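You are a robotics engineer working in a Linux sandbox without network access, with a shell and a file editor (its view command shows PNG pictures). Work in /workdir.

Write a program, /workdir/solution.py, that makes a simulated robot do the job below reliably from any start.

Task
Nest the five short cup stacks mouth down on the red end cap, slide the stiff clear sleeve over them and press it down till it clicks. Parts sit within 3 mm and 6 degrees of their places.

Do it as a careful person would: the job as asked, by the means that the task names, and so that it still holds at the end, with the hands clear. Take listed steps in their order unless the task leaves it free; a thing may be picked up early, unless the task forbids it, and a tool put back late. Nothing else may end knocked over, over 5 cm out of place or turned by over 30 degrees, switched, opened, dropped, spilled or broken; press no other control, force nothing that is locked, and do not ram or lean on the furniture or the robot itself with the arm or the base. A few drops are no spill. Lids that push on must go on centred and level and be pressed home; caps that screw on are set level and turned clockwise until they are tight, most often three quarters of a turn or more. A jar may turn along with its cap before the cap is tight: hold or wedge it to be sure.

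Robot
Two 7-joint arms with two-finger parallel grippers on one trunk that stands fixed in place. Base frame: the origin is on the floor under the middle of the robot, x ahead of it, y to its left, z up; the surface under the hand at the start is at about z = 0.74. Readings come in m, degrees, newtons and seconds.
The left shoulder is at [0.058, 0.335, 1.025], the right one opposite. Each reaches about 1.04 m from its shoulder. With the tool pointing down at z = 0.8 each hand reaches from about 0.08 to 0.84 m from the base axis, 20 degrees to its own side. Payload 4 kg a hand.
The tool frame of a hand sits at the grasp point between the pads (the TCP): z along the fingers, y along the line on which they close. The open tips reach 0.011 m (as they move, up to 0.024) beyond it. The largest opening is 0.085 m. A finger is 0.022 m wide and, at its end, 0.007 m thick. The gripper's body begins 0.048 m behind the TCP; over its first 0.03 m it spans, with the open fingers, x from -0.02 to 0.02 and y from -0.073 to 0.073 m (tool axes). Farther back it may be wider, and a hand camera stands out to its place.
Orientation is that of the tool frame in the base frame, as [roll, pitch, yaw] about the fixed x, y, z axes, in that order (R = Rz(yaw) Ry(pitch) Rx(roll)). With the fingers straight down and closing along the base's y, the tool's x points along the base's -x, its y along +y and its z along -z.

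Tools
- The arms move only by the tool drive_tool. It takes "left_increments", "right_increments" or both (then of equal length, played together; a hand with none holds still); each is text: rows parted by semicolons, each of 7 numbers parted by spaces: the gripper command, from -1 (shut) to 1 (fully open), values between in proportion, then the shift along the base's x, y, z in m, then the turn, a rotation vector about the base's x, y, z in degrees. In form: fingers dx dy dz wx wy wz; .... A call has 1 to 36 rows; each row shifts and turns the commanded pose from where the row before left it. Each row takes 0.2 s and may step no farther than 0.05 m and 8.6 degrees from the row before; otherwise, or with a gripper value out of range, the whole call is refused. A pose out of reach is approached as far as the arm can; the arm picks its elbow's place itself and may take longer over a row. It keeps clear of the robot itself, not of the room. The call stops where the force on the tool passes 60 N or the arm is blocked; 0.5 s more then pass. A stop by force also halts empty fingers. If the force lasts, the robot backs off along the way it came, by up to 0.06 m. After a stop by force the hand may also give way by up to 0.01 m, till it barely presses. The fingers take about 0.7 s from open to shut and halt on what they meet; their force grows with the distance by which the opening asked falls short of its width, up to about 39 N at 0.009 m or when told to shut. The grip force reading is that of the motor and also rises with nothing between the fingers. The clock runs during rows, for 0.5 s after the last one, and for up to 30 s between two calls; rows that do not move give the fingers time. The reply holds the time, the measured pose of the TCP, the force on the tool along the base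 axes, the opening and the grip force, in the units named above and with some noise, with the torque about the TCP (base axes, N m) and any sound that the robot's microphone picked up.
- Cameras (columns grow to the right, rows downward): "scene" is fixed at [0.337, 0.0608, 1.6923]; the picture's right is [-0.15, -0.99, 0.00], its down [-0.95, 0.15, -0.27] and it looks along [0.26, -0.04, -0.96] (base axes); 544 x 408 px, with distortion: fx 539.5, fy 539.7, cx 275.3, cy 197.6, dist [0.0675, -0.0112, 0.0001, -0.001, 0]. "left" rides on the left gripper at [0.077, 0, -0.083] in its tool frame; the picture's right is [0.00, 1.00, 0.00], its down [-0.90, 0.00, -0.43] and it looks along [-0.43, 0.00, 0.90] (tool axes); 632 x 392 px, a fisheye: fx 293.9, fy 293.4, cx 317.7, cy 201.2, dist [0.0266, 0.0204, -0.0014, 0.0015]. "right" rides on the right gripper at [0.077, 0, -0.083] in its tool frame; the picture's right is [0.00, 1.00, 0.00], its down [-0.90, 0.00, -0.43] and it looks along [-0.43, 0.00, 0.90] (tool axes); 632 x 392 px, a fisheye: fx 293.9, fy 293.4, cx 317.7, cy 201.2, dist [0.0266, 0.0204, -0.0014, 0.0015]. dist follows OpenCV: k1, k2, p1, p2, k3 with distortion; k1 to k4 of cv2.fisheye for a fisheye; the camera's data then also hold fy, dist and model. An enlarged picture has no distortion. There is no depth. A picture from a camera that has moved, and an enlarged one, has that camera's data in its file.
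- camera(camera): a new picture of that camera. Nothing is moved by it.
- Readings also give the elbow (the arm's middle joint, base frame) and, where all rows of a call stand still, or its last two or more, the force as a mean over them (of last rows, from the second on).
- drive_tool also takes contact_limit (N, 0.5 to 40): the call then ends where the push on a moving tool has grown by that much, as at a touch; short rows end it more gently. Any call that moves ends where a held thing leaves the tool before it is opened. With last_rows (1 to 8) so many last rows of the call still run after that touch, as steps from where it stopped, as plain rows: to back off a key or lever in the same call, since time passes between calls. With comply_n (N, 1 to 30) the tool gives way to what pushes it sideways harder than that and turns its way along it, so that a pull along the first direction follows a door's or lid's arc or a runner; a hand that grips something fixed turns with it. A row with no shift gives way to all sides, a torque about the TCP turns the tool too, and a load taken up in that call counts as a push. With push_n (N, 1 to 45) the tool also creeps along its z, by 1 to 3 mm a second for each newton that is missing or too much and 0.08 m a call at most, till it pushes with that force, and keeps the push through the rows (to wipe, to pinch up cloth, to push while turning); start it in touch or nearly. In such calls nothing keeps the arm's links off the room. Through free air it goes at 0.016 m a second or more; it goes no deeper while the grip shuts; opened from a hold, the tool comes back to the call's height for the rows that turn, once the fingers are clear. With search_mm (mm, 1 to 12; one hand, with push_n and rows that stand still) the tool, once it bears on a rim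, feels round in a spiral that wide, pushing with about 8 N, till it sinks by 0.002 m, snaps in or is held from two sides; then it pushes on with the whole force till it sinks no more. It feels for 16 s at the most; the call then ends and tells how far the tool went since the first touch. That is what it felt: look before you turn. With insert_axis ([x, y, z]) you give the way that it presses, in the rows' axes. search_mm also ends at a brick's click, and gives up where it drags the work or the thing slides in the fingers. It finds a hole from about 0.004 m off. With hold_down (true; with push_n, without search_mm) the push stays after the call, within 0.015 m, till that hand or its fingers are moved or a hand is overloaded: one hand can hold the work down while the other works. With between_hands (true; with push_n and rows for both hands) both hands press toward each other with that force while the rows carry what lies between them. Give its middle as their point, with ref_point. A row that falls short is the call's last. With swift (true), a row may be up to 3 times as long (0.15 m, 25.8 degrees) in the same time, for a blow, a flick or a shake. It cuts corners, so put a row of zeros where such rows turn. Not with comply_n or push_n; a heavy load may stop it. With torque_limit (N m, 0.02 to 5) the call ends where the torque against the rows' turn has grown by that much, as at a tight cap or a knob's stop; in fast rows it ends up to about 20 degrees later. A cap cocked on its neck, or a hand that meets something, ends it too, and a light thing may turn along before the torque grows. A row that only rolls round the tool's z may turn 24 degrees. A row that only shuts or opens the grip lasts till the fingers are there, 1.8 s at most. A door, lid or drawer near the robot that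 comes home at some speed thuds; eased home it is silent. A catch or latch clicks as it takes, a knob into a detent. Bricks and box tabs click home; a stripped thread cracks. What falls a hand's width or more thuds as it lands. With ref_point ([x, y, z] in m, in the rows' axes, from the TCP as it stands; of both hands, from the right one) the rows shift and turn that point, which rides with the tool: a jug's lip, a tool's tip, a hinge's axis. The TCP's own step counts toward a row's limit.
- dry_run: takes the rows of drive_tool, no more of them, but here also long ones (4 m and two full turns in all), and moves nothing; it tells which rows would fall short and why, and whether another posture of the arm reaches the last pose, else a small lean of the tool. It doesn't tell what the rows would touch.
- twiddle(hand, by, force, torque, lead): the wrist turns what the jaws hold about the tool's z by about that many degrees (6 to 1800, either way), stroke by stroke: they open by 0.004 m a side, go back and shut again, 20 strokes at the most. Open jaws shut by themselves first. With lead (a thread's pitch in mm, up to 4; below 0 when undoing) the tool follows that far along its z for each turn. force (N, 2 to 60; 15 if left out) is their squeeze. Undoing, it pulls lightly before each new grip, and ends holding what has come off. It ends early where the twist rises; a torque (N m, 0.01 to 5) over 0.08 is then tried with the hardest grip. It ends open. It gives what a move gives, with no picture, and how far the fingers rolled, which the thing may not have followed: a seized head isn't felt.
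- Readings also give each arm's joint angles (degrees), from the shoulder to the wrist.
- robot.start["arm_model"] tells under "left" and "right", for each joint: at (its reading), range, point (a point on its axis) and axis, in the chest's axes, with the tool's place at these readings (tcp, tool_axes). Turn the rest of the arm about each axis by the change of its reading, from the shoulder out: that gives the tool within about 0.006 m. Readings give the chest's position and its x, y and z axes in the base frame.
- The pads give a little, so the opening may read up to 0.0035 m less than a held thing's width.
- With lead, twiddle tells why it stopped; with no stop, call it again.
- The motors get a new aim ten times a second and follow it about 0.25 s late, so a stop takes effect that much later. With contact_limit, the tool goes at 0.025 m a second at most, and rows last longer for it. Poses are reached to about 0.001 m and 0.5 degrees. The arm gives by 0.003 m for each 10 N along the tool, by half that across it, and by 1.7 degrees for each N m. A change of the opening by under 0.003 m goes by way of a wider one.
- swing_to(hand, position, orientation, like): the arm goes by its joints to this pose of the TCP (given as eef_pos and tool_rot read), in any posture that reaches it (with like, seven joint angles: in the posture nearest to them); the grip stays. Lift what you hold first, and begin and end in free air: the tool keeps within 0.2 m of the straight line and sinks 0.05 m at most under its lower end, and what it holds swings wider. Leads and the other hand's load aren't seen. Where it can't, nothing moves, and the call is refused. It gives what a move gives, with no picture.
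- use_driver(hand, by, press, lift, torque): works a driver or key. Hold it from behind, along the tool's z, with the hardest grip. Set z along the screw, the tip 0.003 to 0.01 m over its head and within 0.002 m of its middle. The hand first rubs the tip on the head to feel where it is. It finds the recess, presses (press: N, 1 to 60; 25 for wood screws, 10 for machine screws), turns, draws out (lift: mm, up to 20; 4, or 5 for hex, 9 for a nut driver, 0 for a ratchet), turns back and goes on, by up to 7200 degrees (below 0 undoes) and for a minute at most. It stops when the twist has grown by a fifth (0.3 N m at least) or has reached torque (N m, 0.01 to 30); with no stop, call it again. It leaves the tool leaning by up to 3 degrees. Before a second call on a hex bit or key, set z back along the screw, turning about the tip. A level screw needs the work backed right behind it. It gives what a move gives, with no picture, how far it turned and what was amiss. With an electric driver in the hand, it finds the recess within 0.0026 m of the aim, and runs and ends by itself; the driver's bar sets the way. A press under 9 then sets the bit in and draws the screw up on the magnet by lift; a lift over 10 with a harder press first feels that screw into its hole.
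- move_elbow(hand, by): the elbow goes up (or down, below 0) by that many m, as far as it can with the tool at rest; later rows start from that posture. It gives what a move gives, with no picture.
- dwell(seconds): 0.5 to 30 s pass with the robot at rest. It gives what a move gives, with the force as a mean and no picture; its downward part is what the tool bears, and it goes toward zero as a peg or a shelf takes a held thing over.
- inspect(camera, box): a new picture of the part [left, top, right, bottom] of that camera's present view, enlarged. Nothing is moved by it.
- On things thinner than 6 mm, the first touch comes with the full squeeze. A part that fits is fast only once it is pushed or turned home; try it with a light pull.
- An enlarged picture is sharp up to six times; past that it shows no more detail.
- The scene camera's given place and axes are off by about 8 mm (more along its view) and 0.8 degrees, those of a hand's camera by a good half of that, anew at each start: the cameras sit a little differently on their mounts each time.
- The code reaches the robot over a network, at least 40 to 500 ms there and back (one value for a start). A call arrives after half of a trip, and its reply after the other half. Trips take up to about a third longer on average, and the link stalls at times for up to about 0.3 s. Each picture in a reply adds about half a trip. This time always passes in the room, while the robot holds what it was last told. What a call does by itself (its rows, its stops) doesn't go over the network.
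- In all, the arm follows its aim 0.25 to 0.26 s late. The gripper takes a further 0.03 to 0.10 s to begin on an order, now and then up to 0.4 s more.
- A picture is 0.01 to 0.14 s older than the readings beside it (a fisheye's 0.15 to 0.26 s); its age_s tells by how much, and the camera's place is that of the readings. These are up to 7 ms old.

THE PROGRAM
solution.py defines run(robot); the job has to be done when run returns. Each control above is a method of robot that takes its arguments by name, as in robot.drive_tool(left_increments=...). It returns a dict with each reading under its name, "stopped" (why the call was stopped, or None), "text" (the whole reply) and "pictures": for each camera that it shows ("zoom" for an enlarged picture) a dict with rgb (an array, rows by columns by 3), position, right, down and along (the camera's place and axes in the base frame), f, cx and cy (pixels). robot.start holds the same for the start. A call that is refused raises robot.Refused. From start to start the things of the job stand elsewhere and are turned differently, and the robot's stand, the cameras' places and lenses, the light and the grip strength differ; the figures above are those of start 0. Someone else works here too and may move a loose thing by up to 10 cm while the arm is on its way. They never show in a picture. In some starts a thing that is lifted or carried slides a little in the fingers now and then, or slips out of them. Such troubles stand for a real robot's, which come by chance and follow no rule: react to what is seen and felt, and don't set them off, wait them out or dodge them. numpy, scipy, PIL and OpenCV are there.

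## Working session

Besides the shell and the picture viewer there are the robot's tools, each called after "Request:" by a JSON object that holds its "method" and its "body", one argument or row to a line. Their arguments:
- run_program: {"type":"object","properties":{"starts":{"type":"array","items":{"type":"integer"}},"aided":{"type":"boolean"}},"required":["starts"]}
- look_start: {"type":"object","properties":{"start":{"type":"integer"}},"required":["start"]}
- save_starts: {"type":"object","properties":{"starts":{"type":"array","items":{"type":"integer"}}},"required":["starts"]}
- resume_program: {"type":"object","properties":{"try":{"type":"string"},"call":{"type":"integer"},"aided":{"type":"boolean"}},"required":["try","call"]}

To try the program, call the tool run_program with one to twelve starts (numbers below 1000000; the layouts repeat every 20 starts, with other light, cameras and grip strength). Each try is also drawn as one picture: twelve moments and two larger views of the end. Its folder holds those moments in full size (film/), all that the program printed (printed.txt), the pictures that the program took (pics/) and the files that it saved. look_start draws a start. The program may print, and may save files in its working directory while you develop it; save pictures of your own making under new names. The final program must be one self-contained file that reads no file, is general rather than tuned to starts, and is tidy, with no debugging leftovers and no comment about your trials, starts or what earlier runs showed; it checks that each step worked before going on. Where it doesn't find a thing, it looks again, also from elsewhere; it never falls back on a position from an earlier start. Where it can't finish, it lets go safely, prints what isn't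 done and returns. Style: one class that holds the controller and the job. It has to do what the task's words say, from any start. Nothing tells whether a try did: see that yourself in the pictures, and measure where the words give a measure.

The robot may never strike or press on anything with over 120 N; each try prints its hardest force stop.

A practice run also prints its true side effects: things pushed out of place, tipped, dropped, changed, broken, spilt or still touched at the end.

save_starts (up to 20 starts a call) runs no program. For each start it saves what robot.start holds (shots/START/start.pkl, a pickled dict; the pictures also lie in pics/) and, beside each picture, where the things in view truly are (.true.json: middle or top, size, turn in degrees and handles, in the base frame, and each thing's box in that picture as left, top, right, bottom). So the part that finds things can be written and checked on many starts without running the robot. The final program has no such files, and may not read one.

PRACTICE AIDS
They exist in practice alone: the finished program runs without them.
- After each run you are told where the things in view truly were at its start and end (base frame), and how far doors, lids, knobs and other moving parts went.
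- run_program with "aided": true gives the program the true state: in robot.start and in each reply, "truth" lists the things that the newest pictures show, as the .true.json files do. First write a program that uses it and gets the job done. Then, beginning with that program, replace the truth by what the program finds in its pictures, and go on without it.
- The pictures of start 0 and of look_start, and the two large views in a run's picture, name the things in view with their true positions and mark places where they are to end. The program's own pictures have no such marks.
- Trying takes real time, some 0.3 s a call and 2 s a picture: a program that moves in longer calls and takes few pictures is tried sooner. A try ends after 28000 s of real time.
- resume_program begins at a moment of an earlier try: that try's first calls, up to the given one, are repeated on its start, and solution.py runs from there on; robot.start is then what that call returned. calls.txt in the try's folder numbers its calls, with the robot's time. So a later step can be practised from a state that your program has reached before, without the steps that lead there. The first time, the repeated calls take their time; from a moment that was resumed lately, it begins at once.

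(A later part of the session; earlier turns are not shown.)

```bash
cd /workdir/dev; cat build.sh; sed -n 1,450p prog.py
```

```text
#!/bin/sh
cd /workdir/dev
if [ "$1" = final ]; then cp prog.py ../solution.py; else cat prog.py harness.py > ../solution.py; fi
python3 -c "import ast;ast.parse(open('/workdir/solution.py').read())" && wc -l ../solution.py
"""Nest five cup stacks on the red end cap, then click the clear sleeve down over them.

Both hand cameras are calibrated on the cap and survey the table. Every part is measured again just
before it is gripped and while it is held. A step that does not go as expected raises RuntimeError:
the hand then backs off, the table is surveyed anew and the job goes on from what is really there.
Lengths are in metres, angles in degrees and forces in newtons.
"""
from collections import namedtuple
from functools import lru_cache
from itertools import product

import cv2
import numpy as np
from scipy.ndimage import binary_opening, distance_transform_edt, label, map_coordinates
from scipy.optimize import least_squares
from scipy.spatial.transform import Rotation

Pose = namedtuple("Pose", "at turn")
# A picture with its camera. The rows of axes are right, down and along; dist is None if enlarged.
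View = namedtuple("View", "rgb origin axes focal middle dist")
# A wide view with a value from 0 to 1 for each pixel; seen is 0 where known things are in view.
Sight = namedtuple("Sight", "view blue vivid pale red light seen")
# A bright circle that lies depth under a part's top and shows best in one colour channel.
Ring = namedtuple("Ring", "depth inner outer channel")
# A round thing: its radius at some depths under its top, and the ring on its top.
Shape = namedtuple("Shape", "name depths radii ring", defaults=(None,))
# The axis of a part points from its mouth to its closed top.
Part = namedtuple("Part", "shape top axis")
# How far under a part's top it is held, the fingers' openings, their angles to its axis, how far
# short of that axis the grasp point stays, and how steep the line between the fingers may be.
Grip = namedtuple("Grip", "depth wide tight leans standoff steepest", defaults=(0.0, 1.0))
Choice = namedtuple("Choice", "cost pose")
Plan = namedtuple("Plan", "cost hand grip part pick goal place")

STACK = Shape("cup stack", (0, 0.050, 0.067), (0.0187, 0.025, 0.025), Ring(0, 0.0177, 0.0188, 1))
SLEEVE = Shape("sleeve", (0, 0.158), (0.0285, 0.0285), Ring(0, 0.0236, 0.0276, 0))
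CAP = Shape("end cap", (0, 0.025), (0.032, 0.032), Ring(0, 0.0298, 0.0318, 0))
COLLAR = Shape("holder's collar", (0, 0.016), (0.044, 0.044))
FLANGE = Shape("holder's flange and lugs", (0, 0.005), (0.072, 0.072))
SLEEVE_MOUTH = Ring(0.157, 0.0269, 0.0284, 0)
TOP_GRIPS = {STACK: Grip(0.017, 0.064, 0.0385, (30, 22, 38, 46)),
             SLEEVE: Grip(0.023, 0.085, 0.050, (40, 36, 45))}
MOUTH_GRIPS = {STACK: Grip(0.035, 0.070, 0.042, (135, -135, 120, -120)),
               SLEEVE: Grip(0.130, 0.085, 0.050, (135, -135, 120, -120))}
PRESS = Grip(0.0, 0.0, 0.0, ())
WEDGE_LEANS = tuple(side * lean for lean in (90, 75, 105, 55, 125) for side in (1, -1))
WEDGE_GRIPS = {STACK: Grip(0.033, 0.044, 0.038, WEDGE_LEANS, 0.035, 0.55),
               SLEEVE: Grip(0.079, 0.055, 0.050, WEDGE_LEANS, 0.035, 0.55)}
OFF_THE_CARD = np.array([-0.045, 0.0, 0.0])     # the last leg of a drag
RIGHTING_LEANS = (50, -50, 42, -42, 58, -58)
TURNING_LEANS = (90, -90, 70, -70)
LABEL_DEPTHS = (0.004, 0.018, 0.024, 0.030, 0.06)
STACKS = 5
PITCH = 0.021           # each nested stack raises the pile by this much
SEAT_DEPTH = 0.013      # the cups and the sleeve stand this far under the cap's rim
ROUGH_TABLE = 0.74      # until it has been measured
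CARD_HEIGHT = 0.28      # the instruction cards on the benches are no taller than this
CARD_LEAN = 0.45        # and lean away from the robot by at least this much of their height
OVER_PARTS = 0.21       # an empty hand travels at least this high over the table
OVER_CARDS = 0.32
LEAST_GAP = 0.003
AWKWARD = 12            # the cost of a plan that leaves the fingers hardly any room
RING_SEEN = 0.42        # a ring counts as found when this share of its edges shows
ROUNDS = 20             # how often the table is surveyed before the job is given up

SIDES = {"left": 1, "right": -1}
SHOULDER = np.array([0.058, 0.335, 1.025])
ARM_REACH = 0.72        # from the shoulder to the wrist
LEAST_STRETCH = 0.37    # the share of that reach at which the elbow is fully bent
HAND_LENGTH = 0.3095    # from the wrist to the grasp point
FULL_OPENING = 0.085
REST_POSTURE = [-20, 12, 0, 90, 0, 75, 20]
UP = np.array([0.0, 0.0, 1.0])
MAP_CORNER, MAP_CELL, MAP_SIZE = np.array([0.25, -0.70]), 0.004, (200, 350)

# Where a hand looks at the cap to calibrate its camera: swing, lean, back, aside and height.
CAP_LOOKS = ((0, 30, 0.06, 0.17, 0.32), (45, 30, 0.06, 0.03, 0.23), (0, 50, 0.01, 0.0, 0.23),
             (-45, 30, 0.06, -0.03, 0.23), (0, 12, 0.13, -0.06, 0.23), (0, 35, 0.03, -0.12, 0.3),
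             (0, 30, 0.03, 0.0, 0.2), (30, 42, 0.0, 0.08, 0.26), (-30, 20, 0.08, 0.08, 0.26))
# Where a hand surveys the table: ahead of the cap, out to its own side, and its lean.
STATIONS = ((-0.16, 0.27, 25), (-0.04, 0.22, 35), (-0.13, 0.05, 30))


# ---- Geometry ----

def unit(vector):
    return vector / np.maximum(np.linalg.norm(vector, axis=-1, keepdims=True), 1e-9)


def circle(count):
    """Evenly spaced unit vectors in a plane."""
    angles = np.arange(count) * 2 * np.pi / count
    return np.stack([np.cos(angles), np.sin(angles)], axis=-1)


def compass(count):
    """Evenly spaced level unit vectors."""
    return np.pad(circle(count), ((0, 0), (0, 1)))


def heading(degrees):
    """The level unit vector that points this far to the left of ahead."""
    return np.array([np.cos(np.radians(degrees)), np.sin(np.radians(degrees)), 0.0])


def bearing(vector):
    return np.degrees(np.arctan2(vector[1], vector[0]))


def apart(first, second):
    """The level distance between points."""
    return np.linalg.norm(np.asarray(first)[..., :2] - np.asarray(second)[..., :2], axis=-1)


def at_height(point, height):
    return np.array([point[0], point[1], height])


def across(axis):
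    """Two unit vectors square to an axis and to each other, as rows."""
    first = unit(np.cross(axis, [0.48, 0.6, 0.64]))
    return np.stack([first, np.cross(axis, first)], axis=-2)


def attitude(azimuth, lean):
    """Tool axes for fingers that lean from straight down toward azimuth, camera on the far side."""
    ahead, lean = heading(azimuth), np.radians(lean)
    x, z = np.cos(lean) * ahead + np.sin(lean) * UP, np.sin(lean) * ahead - np.cos(lean) * UP
    return np.stack([x, np.cross(z, x), z], axis=1)


def turn_between(start, end):
    """The rotation vector about the base axes from one attitude to another."""
    return Rotation.from_matrix(end @ start.T).as_rotvec(degrees=True)


def angle_between(start, end):
    return np.linalg.norm(turn_between(start, end))


def turned(turn, degrees):
    return Rotation.from_rotvec(degrees, degrees=True).as_matrix() @ turn


def raised(pose, by):
    return Pose(pose.at + by * UP, pose.turn)


def drawn_back(pose, by):
    return Pose(pose.at - by * pose.turn[:, 2], pose.turn)


def no_lower(pose, height):
    return raised(pose, max(0, height - pose.at[2]))


def between(start, end, share):
    return Pose(start.at + share * (end.at - start.at),
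                turned(start.turn, share * turn_between(start.turn, end.turn)))


def step_between(start, end):
    """The shift and the turn from one pose to another."""
    return np.r_[end.at - start.at, turn_between(start.turn, end.turn)]


def sweep(path):
    """Closely spaced poses along the straight legs of a path."""
    poses = []
    for start, end in zip(path, path[1:]):
        steps = max(np.linalg.norm(end.at - start.at) / 0.015,
                    angle_between(start.turn, end.turn) / 8)
        poses += [between(start, end, share) for share in np.linspace(0, 1, int(steps) + 2)]
    return poses


def shoulder(hand):
    return SHOULDER * [1, SIDES[hand], 1]


def stretch(hand, pose):
    """How far the wrist is from the shoulder, as a share of the arm's reach."""
    return np.linalg.norm(pose.at - HAND_LENGTH * pose.turn[:, 2] - shoulder(hand)) / ARM_REACH


def length(shape):
    return shape.depths[-1]


def mouth(part):
    return part.top - length(part.shape) * part.axis


def middle_of(part):
    return part.top - length(part.shape) / 2 * part.axis


def stands(part):
    return part.axis[2] > 0.9


def resting(shape, feet, axis):
    """A part, or many, with a given axis and resting on the table with its middle over feet."""
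    height = max(np.array(shape.depths) * axis[2] + np.array(shape.radii) * np.hypot(*axis[:2]))
    return Part(shape, feet + length(shape) / 2 * at_height(axis, 0) + height * UP, axis)


def lying_axes(shape, count):
    """The axes of a part that lies on its side, in so many directions."""
    return unit(compass(count) - (shape.radii[1] - shape.radii[0]) / shape.depths[1] * UP)


def in_tool(part, pose):
    return Part(part.shape, (part.top - pose.at) @ pose.turn, part.axis @ pose.turn)


def in_base(load, pose):
    return Part(load.shape, pose.at + pose.turn @ load.top, pose.turn @ load.axis)


def holding(load, turn, goal):
    """The pose, close to a given attitude, that holds a load just like the goal."""
    turn = turned(turn, np.degrees(np.cross(turn @ load.axis, goal.axis)))
    return Pose(goal.top - turn @ load.top, turn)


def surface(shape, tops, axes, depths):
    """Points on the wall of one or many placings of a shape, in circles at the given depths."""
    spokes = circle(16) @ across(axes)
    radii = np.interp(depths, shape.depths, shape.radii)
    return np.concatenate([(tops - depth * axes)[..., None, :] + radius * spokes
                           for depth, radius in zip(depths, radii)], axis=-2)


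def hull(part):
    return surface(*part, np.linspace(0, length(part.shape), 8))


def distance_to(part, points):
    """How far points lie outside a part; zero inside."""
    depth = (part.top - points) @ part.axis
    radial = np.linalg.norm(points - part.top + depth[..., None] * part.axis, axis=-1)
    beside = radial - np.interp(depth, part.shape.depths, part.shape.radii)
    beyond = np.maximum(-depth, depth - length(part.shape))
    return np.hypot(np.maximum(beside, 0), np.maximum(beyond, 0))


def box_points(*spans):
    """Points on the faces of a box, about a centimetre apart."""
    steps = [np.linspace(low, high, int(abs(high - low) / 0.011) + 2) for low, high in spans]
    points = np.stack(np.meshgrid(*steps), axis=-1).reshape(-1, 3)
    return points[np.isclose(points[:, :, None], np.array(spans)).any(axis=(1, 2))]


def tip_length(opening):
    """How far the fingertips reach beyond the grasp point."""
    return np.sqrt(0.057 ** 2 - (opening / 2 - 0.005) ** 2) - 0.033


@lru_cache(maxsize=None)
def finger_boxes(opening):
    """The fingers, their links and the palm, each as points in the tool frame."""
    half, tip = opening / 2, tip_length(opening)
    boxes = [box_points((-0.02, 0.02), (-0.04, 0.04), (-0.1, -0.048))]
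    for x, y, z in (((-0.011, 0.011), (half, half + 0.014), (tip - 0.04, tip)),
                    ((-0.018, 0.018), (half - 0.006, half + 0.031), (tip - 0.062, tip - 0.038)),
                    ((-0.02, 0.02), (0.02, max(half + 0.031, 0.064)), (-0.097, tip - 0.06))):
        boxes += [box_points(x, y, z) * [1, side, 1] for side in (1, -1)]
    return boxes


@lru_cache(maxsize=None)
def hand_points(opening):
    """The whole hand up to the wrist, with its camera and fittings, as points in the tool frame."""
    fittings = [box_points((0.062, 0.096), (-0.014, 0.014), (-0.12, -0.081)),
                box_points((0.03, 0.08), (-0.048, 0.048), (-0.178, -0.128)),
                box_points((-0.055, -0.03), (-0.016, 0.016), (-0.122, -0.079))]
    wrist = [compass(16) * (0.04 if back < 0.16 else 0.05) - back * UP
             for back in np.arange(0.092, 0.37, 0.018)]
    return np.concatenate(finger_boxes(opening) + fittings + wrist)


# ---- Pictures ----

SPOKES = circle(72)
PINCH = SPOKES[:, 1] ** 2   # how much of a squeeze each spoke of a ring loses


def view_of(picture):
    return View(picture["rgb"], np.array(picture["position"]),
                np.array([picture["right"], picture["down"], picture["along"]]),
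                np.array([picture["f"], picture.get("fy", picture["f"])]),
                np.array([picture["cx"], picture["cy"]]), picture.get("dist"))


def project(view, points):
    """The pixels at which points of the base frame show."""
    local = (points - view.origin) @ view.axes.T
    if view.dist is None:
        return view.middle + view.focal * local[..., :2] / local[..., 2:]
    off_axis = np.linalg.norm(local[..., :2], axis=-1, keepdims=True) + 1e-12
    angle = np.arctan2(off_axis, local[..., 2:])
    bent = angle * np.polyval([*view.dist[::-1], 1], np.minimum(angle, 1.4) ** 2)
    return view.middle + view.focal * local[..., :2] * bent / off_axis


def sample(image, pixels):
    """The values of an image between its pixels; zero outside it."""
    return map_coordinates(image, [pixels[..., 1], pixels[..., 0]], order=1)


def ramp(values, low, high):
    return np.clip((values - low) / (high - low), 0, 1)


def log_colours(view, blur):
    return np.log(cv2.GaussianBlur(view.rgb.astype(np.float32), (0, 0), blur) + 6)


def shows_red(view, centre):
    """Whether the picture is red round a point."""
    red, green, _ = np.moveaxis(log_colours(view, 1.2), -1, 0)
    return np.median(sample(red - green, project(view, centre + 0.008 * compass(16)))) > 0.4


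def ring_vote(light, view, ring, centre, frame, pinch, reach):
    """The share of a ring that stands out at its best place in one plane, and that place."""
    cell = 0.0004
    margin = 0.0005 + (ring.outer - ring.inner) / 8
    radii = np.array([ring.inner - margin, (ring.inner + ring.outer) / 2, ring.outer + margin])
    shifts = SPOKES[::2, None] * (radii - pinch * PINCH[::2, None])[..., None]
    shifts = np.rint(shifts / cell).astype(int)
    border, span = np.abs(shifts).max(), int(reach / cell)
    steps = np.arange(-border - span, border + span + 1) * cell
    plane = centre + steps[:, None, None] * frame[0] + steps[None, :, None] * frame[1]
    flat = cv2.remap(light, project(view, plane).astype(np.float32), None, cv2.INTER_LINEAR,
                     borderMode=cv2.BORDER_REPLICATE)
    size, votes = 2 * span + 1, 0
    for spoke in shifts + border:
        inner, middle, outer = (flat[i:i + size, j:j + size] for i, j in spoke)
        votes = votes + ramp(middle - np.maximum(inner, outer), 0.01, 0.1)
    i, j = np.unravel_index(np.argmax(votes), votes.shape)
    return votes[i, j] / len(shifts), plane[i + border, j + border]


def find_edges(light, view, centre, spokes, radii, offsets):
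    """Along each spoke, the point where the light falls fastest, and how fast it falls there."""
    points = centre + spokes[:, None] * (radii[:, None] + offsets)[..., None]
    fall = -np.gradient(sample(light, project(view, points)), axis=1)
    fall /= abs(offsets[1] - offsets[0]) * 1000
    return points[np.arange(len(points)), fall.argmax(axis=1)], fall.max(axis=1)


def fit_ring(light, view, ring, centre, frame, pinch, free):
    """Draw a ring onto the edges near it. Gives the share of them that shows, and its middle.

    The rows of frame are two directions in the ring's plane, and its axis; free tells which of the
    shifts along them, and whether the pinch, may change.
    """
    def misfit(change):
        middle, rays = centre + (change * free)[:3] @ frame, edges - view.origin
        depths = (middle - view.origin) @ frame[2] / (rays @ frame[2])
        radii = np.linalg.norm(view.origin + rays * depths[..., None] - middle, axis=-1)
        wanted = np.array([[ring.inner], [ring.outer]]) - (pinch + change[3] * free[3]) * PINCH
        return ((radii - wanted) * ramp(falls, 0.02, 0.12)).ravel()

    for span in (0.0009, 0.0007, 0.0005):
        offsets = np.linspace(-span, span, 41)
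        edges, falls = map(np.array, zip(*(
            find_edges(light, view, centre, SPOKES @ frame[:2], radius - pinch * PINCH, outward)
            for radius, outward in ((ring.inner, -offsets), (ring.outer, offsets)))))
        fit = least_squares(misfit, np.zeros(4), bounds=(-0.01, 0.01), loss="cauchy",
                            f_scale=0.00015, x_scale=0.001, gtol=None, max_nfev=20)
        centre, pinch = centre + (fit.x * free)[:3] @ frame, pinch + fit.x[3] * free[3]
    return np.mean((np.abs(fit.fun) < 0.0003) & (falls.ravel() > 0.08)), centre


def find_ring(view, ring, centre, axis, reach, rise, squeeze=None):
    """Measure a ring near centre: within reach across its axis and within rise along it.

    With squeeze, the ring may be pinched along that direction. Gives the share of its edges that
    shows, and its middle.
    """
    light = log_colours(view, 1.2)[..., ring.channel].copy()
    frame, pinches = np.array([*across(axis), axis]), [0]
    if squeeze is not None:
        long_way = unit(np.cross(squeeze, axis))
        frame, pinches = np.array([long_way, np.cross(axis, long_way), axis]), [0, 0.0007, 0.0014]
    step = (np.linalg.norm(view.origin - centre) - rise) * 0.0005 / ring.outer
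    heights = np.linspace(-rise, rise, int(np.ceil(2 * rise / step)) + 1)
    trials = [(*ring_vote(light, view, ring, centre + height * axis, frame, pinch, reach), pinch)
              for height, pinch in product(heights, pinches)]
    trials.sort(key=lambda trial: -trial[0])
    free = np.array([True, True, rise > 0, squeeze is not None])
    return max((fit_ring(light, view, ring, middle, frame, pinch, free)
                for _, middle, pinch in trials[:3]), key=lambda fit: fit[0])


def unhidden(view, solids):
    """One where a wide picture shows the room, zero on some convex solids and in dark corners."""
    hidden = (view.rgb.max(axis=2) < 12).astype(np.uint8)
    for points in solids:
        cv2.fillConvexPoly(hidden, cv2.convexHull(project(view, points).astype(np.int32)), 1)
    return 1 - cv2.dilate(hidden, np.ones((7, 7), np.uint8)).astype(np.float32)


def table_colour(view, seen):
    """The usual colour of the table top in front of the robot, as logarithms."""
    pixels = project(view, box_points((0.5, 0.72), (-0.25, 0.25), (ROUGH_TABLE, ROUGH_TABLE)))
    columns, rows = pixels[sample(seen, pixels) > 0.99].astype(int).T
    colours = log_colours(view, 0.7)[rows, columns]
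    blueness = colours[:, 2] - colours[:, 0]
    return np.median(colours[blueness >= np.median(blueness)], axis=0)


def sight_of(view, seen, table):
    """Sort the pixels of a wide view by how their colour differs from the table's."""
    red, green, blue = np.moveaxis(log_colours(view, 0.7) - table.astype(np.float32), -1, 0)
    bluish = ramp(blue - red, -0.22, -0.12)
    bare = bluish * ramp(blue - red, 0.45, 0.3) * ramp(blue - green, -0.2, -0.12)
    vivid = cv2.morphologyEx(ramp(blue - red, 0.1, 0.25), cv2.MORPH_CLOSE, np.ones((11, 11)))
    return Sight(view, seen * bare * ramp(np.abs(green), 0.9, 0.7), seen * vivid,
                 seen * (1 - bluish) * ramp(red, -0.4, -0.1),
                 seen * ramp(red - green, 0.5, 0.8), red.copy(), seen)


def outline_match(sight, shape, tops, axes, slack):
    """How well placings of a solid shape show pale inside their outline and bare table outside.

    Also gives how much of their inside shows bare table, which no other thing could account for.
    """
    pixels = project(sight.view, surface(shape, tops, axes, shape.depths))
    corners = np.take_along_axis(pixels, (pixels @ circle(16).T).argmax(axis=1)[..., None], axis=1)
    edges = np.roll(corners, -1, axis=1) - corners
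    normals = np.tile(circle(32)[1::2], (2, 1))
    outline = np.concatenate([corners + edges / 3, corners + 2 * edges / 3], axis=1)
    outline += 0.8 * normals    # blur spreads bright things by about a pixel
    margin = slack * sight.view.focal[0] / np.linalg.norm(tops - sight.view.origin, axis=1)
    inside, outside = (outline + side * margin[:, None, None] * normals for side in (-1, 1))
    core = (outline + outline.mean(axis=1, keepdims=True)) / 2
    pale, holes = ((2 * sample(image, inside) + sample(image, core)) / 3
                   for image in (sight.pale, sight.blue))
    weights = np.tile(np.sqrt(np.linalg.norm(edges, axis=2) + 0.5), 2)
    weights /= weights.sum(axis=1, keepdims=True)
    weights *= sample(sight.seen, inside) * sample(sight.seen, outside)
    fit = (weights * (pale + sample(sight.blue, outside) - 1)).sum(axis=1)
    seen = weights.sum(axis=1)
    return fit / np.sqrt(np.where(seen > 0.55, seen, np.nan)), holes.mean(axis=1)
```

```bash
cd /workdir/dev; sed -n 450,900p prog.py
```

```text
def ring_match(sight, ring, tops, axes):
    """How much of a ring stands out from both its sides, for placings of a part."""
    middles = tops - ring.depth * axes
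    spokes = circle(24) @ across(axes)
    pixels = project(sight.view, middles[:, None] + spokes * (ring.inner + ring.outer) / 2)
    normals = unit(np.roll(pixels, 1, axis=1) - np.roll(pixels, -1, axis=1))[..., ::-1] * [1, -1]
    scale = sight.view.focal[0] / np.linalg.norm(middles - sight.view.origin, axis=1)
    offsets = (2 + scale * (ring.outer - ring.inner) * 0.7)[:, None, None] * normals
    sides = np.maximum(sample(sight.light, pixels + offsets), sample(sight.light, pixels - offsets))
    contrast = ramp(sample(sight.light, pixels) - sides, 0.02, 0.1 + 60 * (ring.outer - ring.inner))
    return np.where(sample(sight.seen, pixels).mean(axis=1) > 0.8, contrast.mean(axis=1), np.nan)


def agreed(scores):
    """The mean of the better half of the views that see each placing; two views at the least."""
    scores = np.asarray(scores)
    count = np.maximum((np.isfinite(scores).sum(axis=0) + 1) // 2, 2)
    best_first = -np.sort(-np.nan_to_num(scores), axis=0)
    return (best_first * (np.arange(len(scores))[:, None] < count)).sum(axis=0) / count


def label_match(sight, tops, axes):
    """How well lying placings of the sleeve show its vivid blue label between pale stretches."""
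    pixels = project(sight.view, np.stack([tops - depth * axes for depth in LABEL_DEPTHS]))
    band = sample(sight.vivid, pixels[1:-1]).mean(axis=0)
    beside = sample(sight.pale, pixels[[0, -1]]).prod(axis=0)
    return np.where(sample(sight.seen, pixels).min(axis=0) > 0.9, band * beside, np.nan)


def match(sights, shape, tops, axes, slack):
    """How well the sights bear out placings of a part that all stand or all lie, from 0 to 1."""
    if shape is SLEEVE:
        rim = agreed([ring_match(sight, SLEEVE_MOUTH, tops, axes) for sight in sights])
        if abs(axes[0, 2]) > 0.5:
            top = agreed([ring_match(sight, shape.ring, tops, axes) for sight in sights])
            return 0.7 * top + 0.3 * rim
    fits, holes = zip(*(outline_match(sight, shape, tops, axes, slack) for sight in sights))
    if shape is SLEEVE:
        band = agreed([label_match(sight, tops, axes) for sight in sights])
        return 0.4 * agreed(fits) + 0.3 * (band + rim)
    return agreed(fits) - 3 * np.mean(holes, axis=0)


def polish(sights, part):
    """Shift, turn and reverse a part until it matches best. Gives the match and the part."""
    shape, half = part.shape, length(part.shape) / 2
    shifts = np.array(list(product(range(-2, 3), range(-2, 3), [0])))
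    for step, slack in ((0.004, 0.006), (0.002, 0.004), (0.0008, 0.003)):
        if abs(part.axis[2]) > 0.9:
            axes = [UP, -UP]
        else:
            turns = np.degrees(step / half) * np.arange(-2, 3)
            axes = [turned(part.axis, turn * UP) for turn in (*turns, *turns + 180)]
        middles = middle_of(part) + step * np.tile(shifts, (len(axes), 1))
        axes = np.repeat(axes, len(shifts), axis=0)
        scores = match(sights, shape, middles + half * axes, axes, slack)
        scores -= 0.05 * (axes[:, 2] < 0.9)     # in doubt, a part stands mouth down
        best = scores.argmax()
        part = Part(shape, middles[best] + half * axes[best], axes[best])
    return scores.max(), part


def best_placings(sights, shape, feet, axes, count):
    """The best few placings, each with its match, among some axes over some points of the table."""
    tops = np.array([resting(shape, feet, axis).top for axis in axes])
    scores = np.array([match(sights, shape, row, np.tile(axis, (len(feet), 1)), 0.007)
                       for row, axis in zip(tops, axes)])
    for _ in range(count):
        way, place = np.unravel_index(scores.argmax(), scores.shape)
        yield polish(sights, Part(shape, tops[way, place], axes[way]))
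        scores[:, apart(feet, feet[place]) < 0.04] = -1


def find_parts(sights, shape, feet, wanted):
    """The likeliest placings, each with its match, of so many parts over points of the table."""
    found = list(best_placings(sights, shape, feet, [UP], wanted + 3))
    if sum(score > 0.7 for score, _ in found) < wanted:
        feet = feet[(np.rint((feet[:, :2] - MAP_CORNER) / MAP_CELL) % 2 == 0).all(axis=1)]
        pale = agreed([sample(sight.pale, project(sight.view, feet + shape.radii[-1] * UP))
                       for sight in sights])
        feet = feet[pale >= min(0.8, pale.max())]
        found += best_placings(sights, shape, feet, lying_axes(shape, 16), wanted + 3)
    return found


def choose_parts(found, wanted):
    """The best placings that do not overlap, no more of each shape than are wanted."""
    parts = []
    for score, part in sorted(found, key=lambda entry: -entry[0]):
        core = np.linspace(part.top, mouth(part), 7)
        if (score > 0.37 and sum(other.shape is part.shape for other in parts) < wanted[part.shape]
                and all(distance_to(other, core[1:-1]).min() > 0.008 for other in parts)):
            parts.append(part)
    return parts


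# ---- The map of the table ----

def map_points(height):
    """The middle of every cell of the table map, at one height."""
    cells = np.stack(np.indices(MAP_SIZE), axis=-1) * MAP_CELL + MAP_CORNER
    return np.dstack([cells, np.full(MAP_SIZE, height)])


def read_map(values, points):
    cells = (points[..., :2] - MAP_CORNER) / MAP_CELL
    return map_coordinates(values, np.moveaxis(cells, -1, 0), order=1, mode="nearest")


def band_mean(values, inner, outer):
    """For each cell of a map, the mean of the cells between two distances from it."""
    steps = np.arange(-int(outer / MAP_CELL), int(outer / MAP_CELL) + 1) * MAP_CELL
    radii = np.hypot(*np.meshgrid(steps, steps))
    band = ((radii >= inner) & (radii <= outer)).astype(np.float32)
    return cv2.filter2D(values, -1, band / band.sum())


def spot_cap(sight):
    """The likeliest place of the cap: a red disc in a holder of another colour, on the table."""
    cells = map_points(ROUGH_TABLE + length(CAP))
    red, blue = (sample(image, project(sight.view, cells)) for image in (sight.red, sight.blue))
    disc = band_mean(red, 0, 0.028) - band_mean(red, 0.037, 0.048)
    return cells.reshape(-1, 3)[(disc * band_mean(blue, 0.055, 0.07)).argmax()]


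def bare_table(sights, cells):
    """The cells that some sight shows as part of the empty table top."""
    blue = np.max([sample(sight.blue, project(sight.view, cells)) for sight in sights], axis=0)
    patches, _ = label(band_mean(blue, 0, 0.006) > 0.6)
    return patches == 1 + np.bincount(patches.ravel(), minlength=2)[1:].argmax()


def free_room(bare, cells, parts):
    """How far each cell is from the cards and the other benches, and where the table begins.

    Where a part has rolled onto the edge of another bench, a lane to it is left open.
    """
    front = (bare.sum(axis=1) * MAP_CELL > 0.2).argmax()
    unknown = ~bare & (np.maximum.accumulate(bare, axis=0) | ~bare.any(axis=0))
    unknown[:front] = False
    for part in parts:
        unknown &= distance_to(part, cells + 0.01 * UP) > 0.008
    patches, _ = label(unknown)
    large = np.bincount(patches.ravel()) * MAP_CELL ** 2 > 0.01
    blocked = np.maximum.accumulate(unknown & large[patches], axis=0)
    aside = distance_transform_edt(bare.any(axis=0)) * MAP_CELL < 0.025
    for part in parts:
        lane = aside & (distance_to(part, cells + 0.025 * UP) < 0.055)
        blocked &= ~np.maximum.accumulate(lane[::-1], axis=0)[::-1]
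    return distance_transform_edt(~blocked) * MAP_CELL, cells[front, 0, 0]


class CupSleever:
    """Drives one hand at a time, with the other parked, and knows how far the job has come."""

    def __init__(self, robot):
        self.robot = robot
        self.readings = robot.start
        self.hand = None
        self.opening = FULL_OPENING
        self.first_views = {hand: (view_of(robot.start["pictures"][hand]), self.pose_of(hand))
                            for hand in SIDES}
        self.mount_errors = {hand: np.zeros(6) for hand in SIDES}
        self.table_colours = {}
        self.table = ROUGH_TABLE
        self.ever_bare = np.zeros(MAP_SIZE, bool)
        self.room = self.front = None
        self.cap = None         # the middle of its rim
        self.pile = None        # the middle of the top of whatever is on the cap
        self.parts = []         # the loose ones on the table
        self.tried = []         # the poses at which the hands have been sent to grip
        self.grip = None
        self.load = None        # the held part, in the tool frame
        self.haven = None       # a pose at which the load can be put down
        self.nested = 0
        self.sleeved = False
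        self.clicked = False

    # ---- The job ----

    def run(self):
        for _ in range(ROUNDS):
            try:
                if self.work():
                    print("Done: the stacks are nested on the cap and the sleeve has clicked home.")
                    return
            except (RuntimeError, self.robot.Refused) as setback:
                print(f"Setback: {setback}.")
                self.back_off()
        self.give_up()

    def work(self):
        """Take stock of the table and do what can be done. Tells whether the job is finished."""
        if self.cap is None:
            for self.hand in SIDES:
                self.park()
            self.calibrate(self.find_cap())
        else:
            self.inspect_pile()
        if not self.sleeved:
            self.survey()
            if self.rearrange([part for part in self.parts if not stands(part)]):
                return False
        while not self.sleeved:
            plan = self.plan_next_part()
            if plan is None:
                if self.rearrange(list(filter(stands, self.parts))):
                    return False
                raise RuntimeError("the next part is out of the hands' reach")
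            if plan.part.shape is STACK:
                self.nest(plan)
            else:
                self.slide_sleeve_on(plan)
        self.press_sleeve()
        self.park()
        return True

    def nest(self, plan):
        self.pick(plan)
        self.carry_to_cap(plan)
        # Paper cups bind a little before they are home, and slide on when the squeeze ends.
        self.fit(plan, slack=0.033 if self.nested else 0.009, force=3)
        self.release()
        self.nested += 1
        self.inspect_pile(plan.place.turn)

    def slide_sleeve_on(self, plan):
        self.use(plan.hand)
        self.inspect_pile(plan.place.turn)
        if self.nested < STACKS:
            raise RuntimeError("the pile is not complete")
        self.pick(plan)
        self.carry_to_cap(plan)
        self.fit(plan, slack=0.007, force=4)
        self.sleeved = True
        for force in (12, 25):
            if not self.clicked:
                self.shift(raised(self.pose, -0.005), pace=0.001, contact_limit=force)
        self.release()
        self.inspect_pile(plan.place.turn)

    def press_sleeve(self):
        """If the sleeve has not clicked yet, press on its top until it does."""
        for force in (20, 35):
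            if not self.clicked:
                self.press_pile(force)
        if not self.clicked:
            raise RuntimeError("the sleeve has not clicked")

    def rearrange(self, parts):
        """Set one of some parts right, or out of the hand's way. Tells whether there was a way."""
        for part in sorted(parts, key=lambda part: apart(part.top, self.cap)):
            self.park()
            plan = self.plan_rearranging(part)
            wedged = not plan or plan.cost > AWKWARD and not self.is_free(part, 0.02, part)
            way_out = wedged and not stands(part) and self.plan_dragging(part)
            if way_out:
                self.drag(way_out)
                return True
            if plan:
                self.pick(plan)
                self.put_down(holding(self.load, plan.place.turn, plan.goal))
                return True
        return False

    def back_off(self):
        """Put down what the hand holds, and take the hand clear."""
        for step in (self.put_down, self.release, self.park):
            try:
                step()
            except (RuntimeError, self.robot.Refused) as trouble:
                print(f"While backing off: {trouble}.")

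    def give_up(self):
        self.back_off()
        if not self.sleeved:
            print(f"Not done: {self.nested} of {STACKS} stacks are nested; the sleeve is not on.")
        elif not self.clicked:
            print("Not done: the sleeve is over the nested stacks, but it has not clicked.")
        else:
            print("Not done: the sleeve has clicked, but the result could not be checked.")

    # ---- Handling ----

    def pick(self, plan):
        """Grip a part and lift it off the table."""
        part, self.grip = plan.part, plan.grip
        self.tried.append(plan.pick)
        self.use(plan.hand)
        self.opening = plan.grip.wide
        if stands(part):
            part = self.straddle(part, plan.pick.turn)
        else:
            self.travel(drawn_back(plan.pick, 0.06), self.table + OVER_PARTS)
            self.settle(drawn_back(plan.pick, 0.04))
            self.move(plan.pick, pace=0.003, contact_limit=3)
        if not (self.squeeze() or self.squeeze()):
            raise RuntimeError(f"the fingers did not get hold of the {part.shape.name}")
        self.load, self.haven = in_tool(part, self.pose), self.pose
        self.parts = [other for other in self.parts if other is not plan.part]
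        self.move(raised(self.pose, 0.012), pace=0.006)

    def squeeze(self):
        """Close the fingers. Tells whether they bear on something of the right width."""
        self.set_opening(self.grip.tight)
        width = self.readings[self.hand + "_grip_width"]
        return self.readings[self.hand + "_grasp_force"] > 2 and width < self.grip.tight + 0.012

    def straddle(self, part, turn):
        """Bring the open fingers down round a standing part. Gives the part as last measured."""
        shape, top, axis = part
        self.travel(Pose(top + 0.045 * UP, turn), self.table + OVER_PARTS)
        self.check_parts()
        top = self.locate(shape.name, shape.ring, top, axis, 0.012, 0.009)
        self.move(Pose(top + 0.03 * UP, turn))
        self.move(Pose(top - self.grip.depth * UP, turn), pace=0.004, contact_limit=3)
        top = self.locate(shape.name, shape.ring, top, axis, 0.012, 0.009)
        self.settle(Pose(top - self.grip.depth * UP, turn))
        return Part(shape, top, axis)

    def carry_to_cap(self, plan):
        """Carry the load low over the table to a free place beside the cap."""
        stops = [holding(self.load, plan.place.turn, place)
                 for place in self.free_places(self.load.shape, [UP], [0.112], 0.01)]
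        stops = [pose for pose in stops
                 if self.clearance([pose], plan.grip.wide, self.obstacles()) > 0.008]
        if stops and apart(self.pose.at, self.cap) > 0.14:
            nearest = min(stops, key=lambda pose: apart(pose.at, self.pose.at))
            self.travel(raised(nearest, 0.012))
            self.haven = nearest

    def fit(self, plan, slack, force):
        """Lower the load along the pile until it clicks or its top is within slack of home.

        Where its mouth catches on a rim, it is lifted clear, measured anew and tried again.
        """
        shape, home, turn = self.load.shape, plan.goal.top[2], plan.place.turn
        height = length(shape) + plan.grip.depth    # leaves room for it to slide in the fingers
        for offset in (*np.zeros((2, 3)), *0.0015 * compass(6)):
            over = holding(self.load, turn, Part(shape, self.pile + height * UP, UP))
            self.travel(over, over.at[2])
            self.measure_load()
            self.lower(turn, offset, home - 0.003, force)
            if self.clicked or in_base(self.load, self.pose).top[2] < home + slack:
                return
            self.lift_off_pile()
        raise RuntimeError(f"the {shape.name} would not go down the pile")

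    def lift_off_pile(self):
        """If the load is over the cap, draw it straight up until its mouth is clear of the pile."""
        held = in_base(self.load, self.pose)
        short = self.pile[2] + self.grip.depth - mouth(held)[2]
        if stands(held) and apart(held.top, self.cap) < 0.05 and short > 0:
            self.move(raised(self.pose, short), pace=0.006)

    def lower(self, turn, offset, floor, force):
        """Steer the load's mouth down the pile's axis until it touches or its top is at floor."""
        shape, top, _ = in_base(self.load, self.pose)
        for level in np.linspace(top[2], floor, int(abs(top[2] - floor) / 0.012) + 2):
            goal = Part(shape, at_height(self.on_axis(level - length(shape)) + offset, level), UP)
            aim = between(self.pose, holding(self.load, turn, goal), 0.85)
            if self.shift(aim, pace=0.002, contact_limit=force):
                return

    def put_down(self, pose=None):
        """Set the load, if there is one, on the table with the hand at a pose or at its haven."""
        if self.load is None or self.sleeved:
            return
        pose, held = pose or self.haven, in_base(self.load, self.pose)
        self.lift_off_pile()
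        swinging_room = 0 if stands(held) else self.table + length(held.shape) + 0.02
        self.travel(raised(pose, 0.015), swinging_room)
        self.shift(raised(pose, -0.01), pace=0.002, contact_limit=3)
        self.parts.append(in_base(self.load, self.pose))
        self.release()

    def release(self):
        """Open the fingers as far as their job needs and lift them over everything near."""
        if self.grip:
            self.set_opening(self.grip.wide)
        self.load = self.grip = None
        self.move(raised(self.pose, 0.02), pace=0.01)
        self.shift(no_lower(raised(self.pose, 0.03), self.table + OVER_PARTS), pace=0.04)

    def drag(self, plan):
        """Draw a lying part over the table, lengthwise first, wedged between the fingertips."""
        self.tried.append(plan.pick)
        self.use(plan.hand)
        self.grip, self.opening = plan.grip, plan.grip.tight
        self.travel(drawn_back(plan.pick, 0.04), self.table + OVER_PARTS)
        if not self.shift(drawn_back(plan.pick, -0.02), pace=0.002, contact_limit=3):
            raise RuntimeError(f"the fingertips did not meet the {plan.part.shape.name}")
        lengthwise = plan.goal.top - plan.part.top - OFF_THE_CARD
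        legs = np.pad([np.zeros(3), lengthwise, OFF_THE_CARD], ((0, 0), (0, 3)))
        self.drive(np.repeat(legs / 12, 12, axis=0), push_n=8, insert_axis=[0, 0, -1])
        self.release()

    def press_pile(self, force):
        """Press straight down on the top of the pile with the shut fingertips."""
        pile = Part(STACK, self.pile, UP)
        turn = self.best_pose(self.hand, pile, PRESS, 25, 0.1, self.obstacles()).pose.turn
        tips = tip_length(0.0) * turn[:, 2] - 0.011 * turn[:, 0]
        self.opening = 0.0
        self.travel(Pose(self.pile + 0.03 * UP - tips, turn), self.table + OVER_PARTS)
        self.settle(Pose(self.pile + 0.006 * UP - tips, turn))
        self.shift(raised(self.pose, -0.04), pace=0.0015, contact_limit=force)
        self.release()

    # ---- Planning ----

    def seat(self, below):
        """Where the top of a stack belongs when so many stacks are under it."""
        return self.cap + (length(STACK) - SEAT_DEPTH + below * PITCH) * UP

    def on_axis(self, height):
        """The middle of the pile, which may lean a little, at some height."""
        share = ramp(height, self.cap[2], max(self.pile[2], self.cap[2] + 0.01))
        return at_height(self.cap + share * (self.pile - self.cap), height)

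    def fixtures(self):
        """The holder, the cap and the stacks on it."""
        foot = at_height(self.cap, self.table)
        return ([resting(shape, foot, UP) for shape in (CAP, COLLAR, FLANGE)]
                + [Part(STACK, self.seat(below), UP) for below in range(self.nested)])

    def obstacles(self, ignored=None):
        """The fixtures and the loose parts, of which one may be ignored."""
        return [thing for thing in self.parts + self.fixtures() if thing is not ignored]

    def clearance(self, poses, opening, things):
        """How near the hand and its load come to the cards or to some things, over some poses."""
        points = hand_points(opening)
        if self.load:
            points = np.concatenate([points, hull(self.load)])
        cloud = np.concatenate([pose.at + points @ pose.turn.T for pose in poses])
        heights = cloud[:, 2] - self.table
        walls = read_map(self.room, cloud - np.outer(heights, [CARD_LEAN, 0, 0]))
        low = cloud[heights < OVER_PARTS]
        gaps = [distance_to(thing, low).min(initial=1) for thing in things]
        return min(np.maximum(walls, heights - CARD_HEIGHT).min(), *gaps)

    def best_pose(self, hand, part, grip, lean, headroom, things, freedom=76):
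        """The roomiest and least strained way for a hand to hold a part and to rise from there.

        The hand turns no further than freedom from the attitude that suits its arm best. Of the
        things that it keeps clear of, the stacks right under the part are left out.
        """
        at = part.top - grip.depth * part.axis
        things = [one for one in things if one.shape is not STACK or apart(one.top, at) > 0.01]
        azimuth = bearing(at - shoulder(hand))
```

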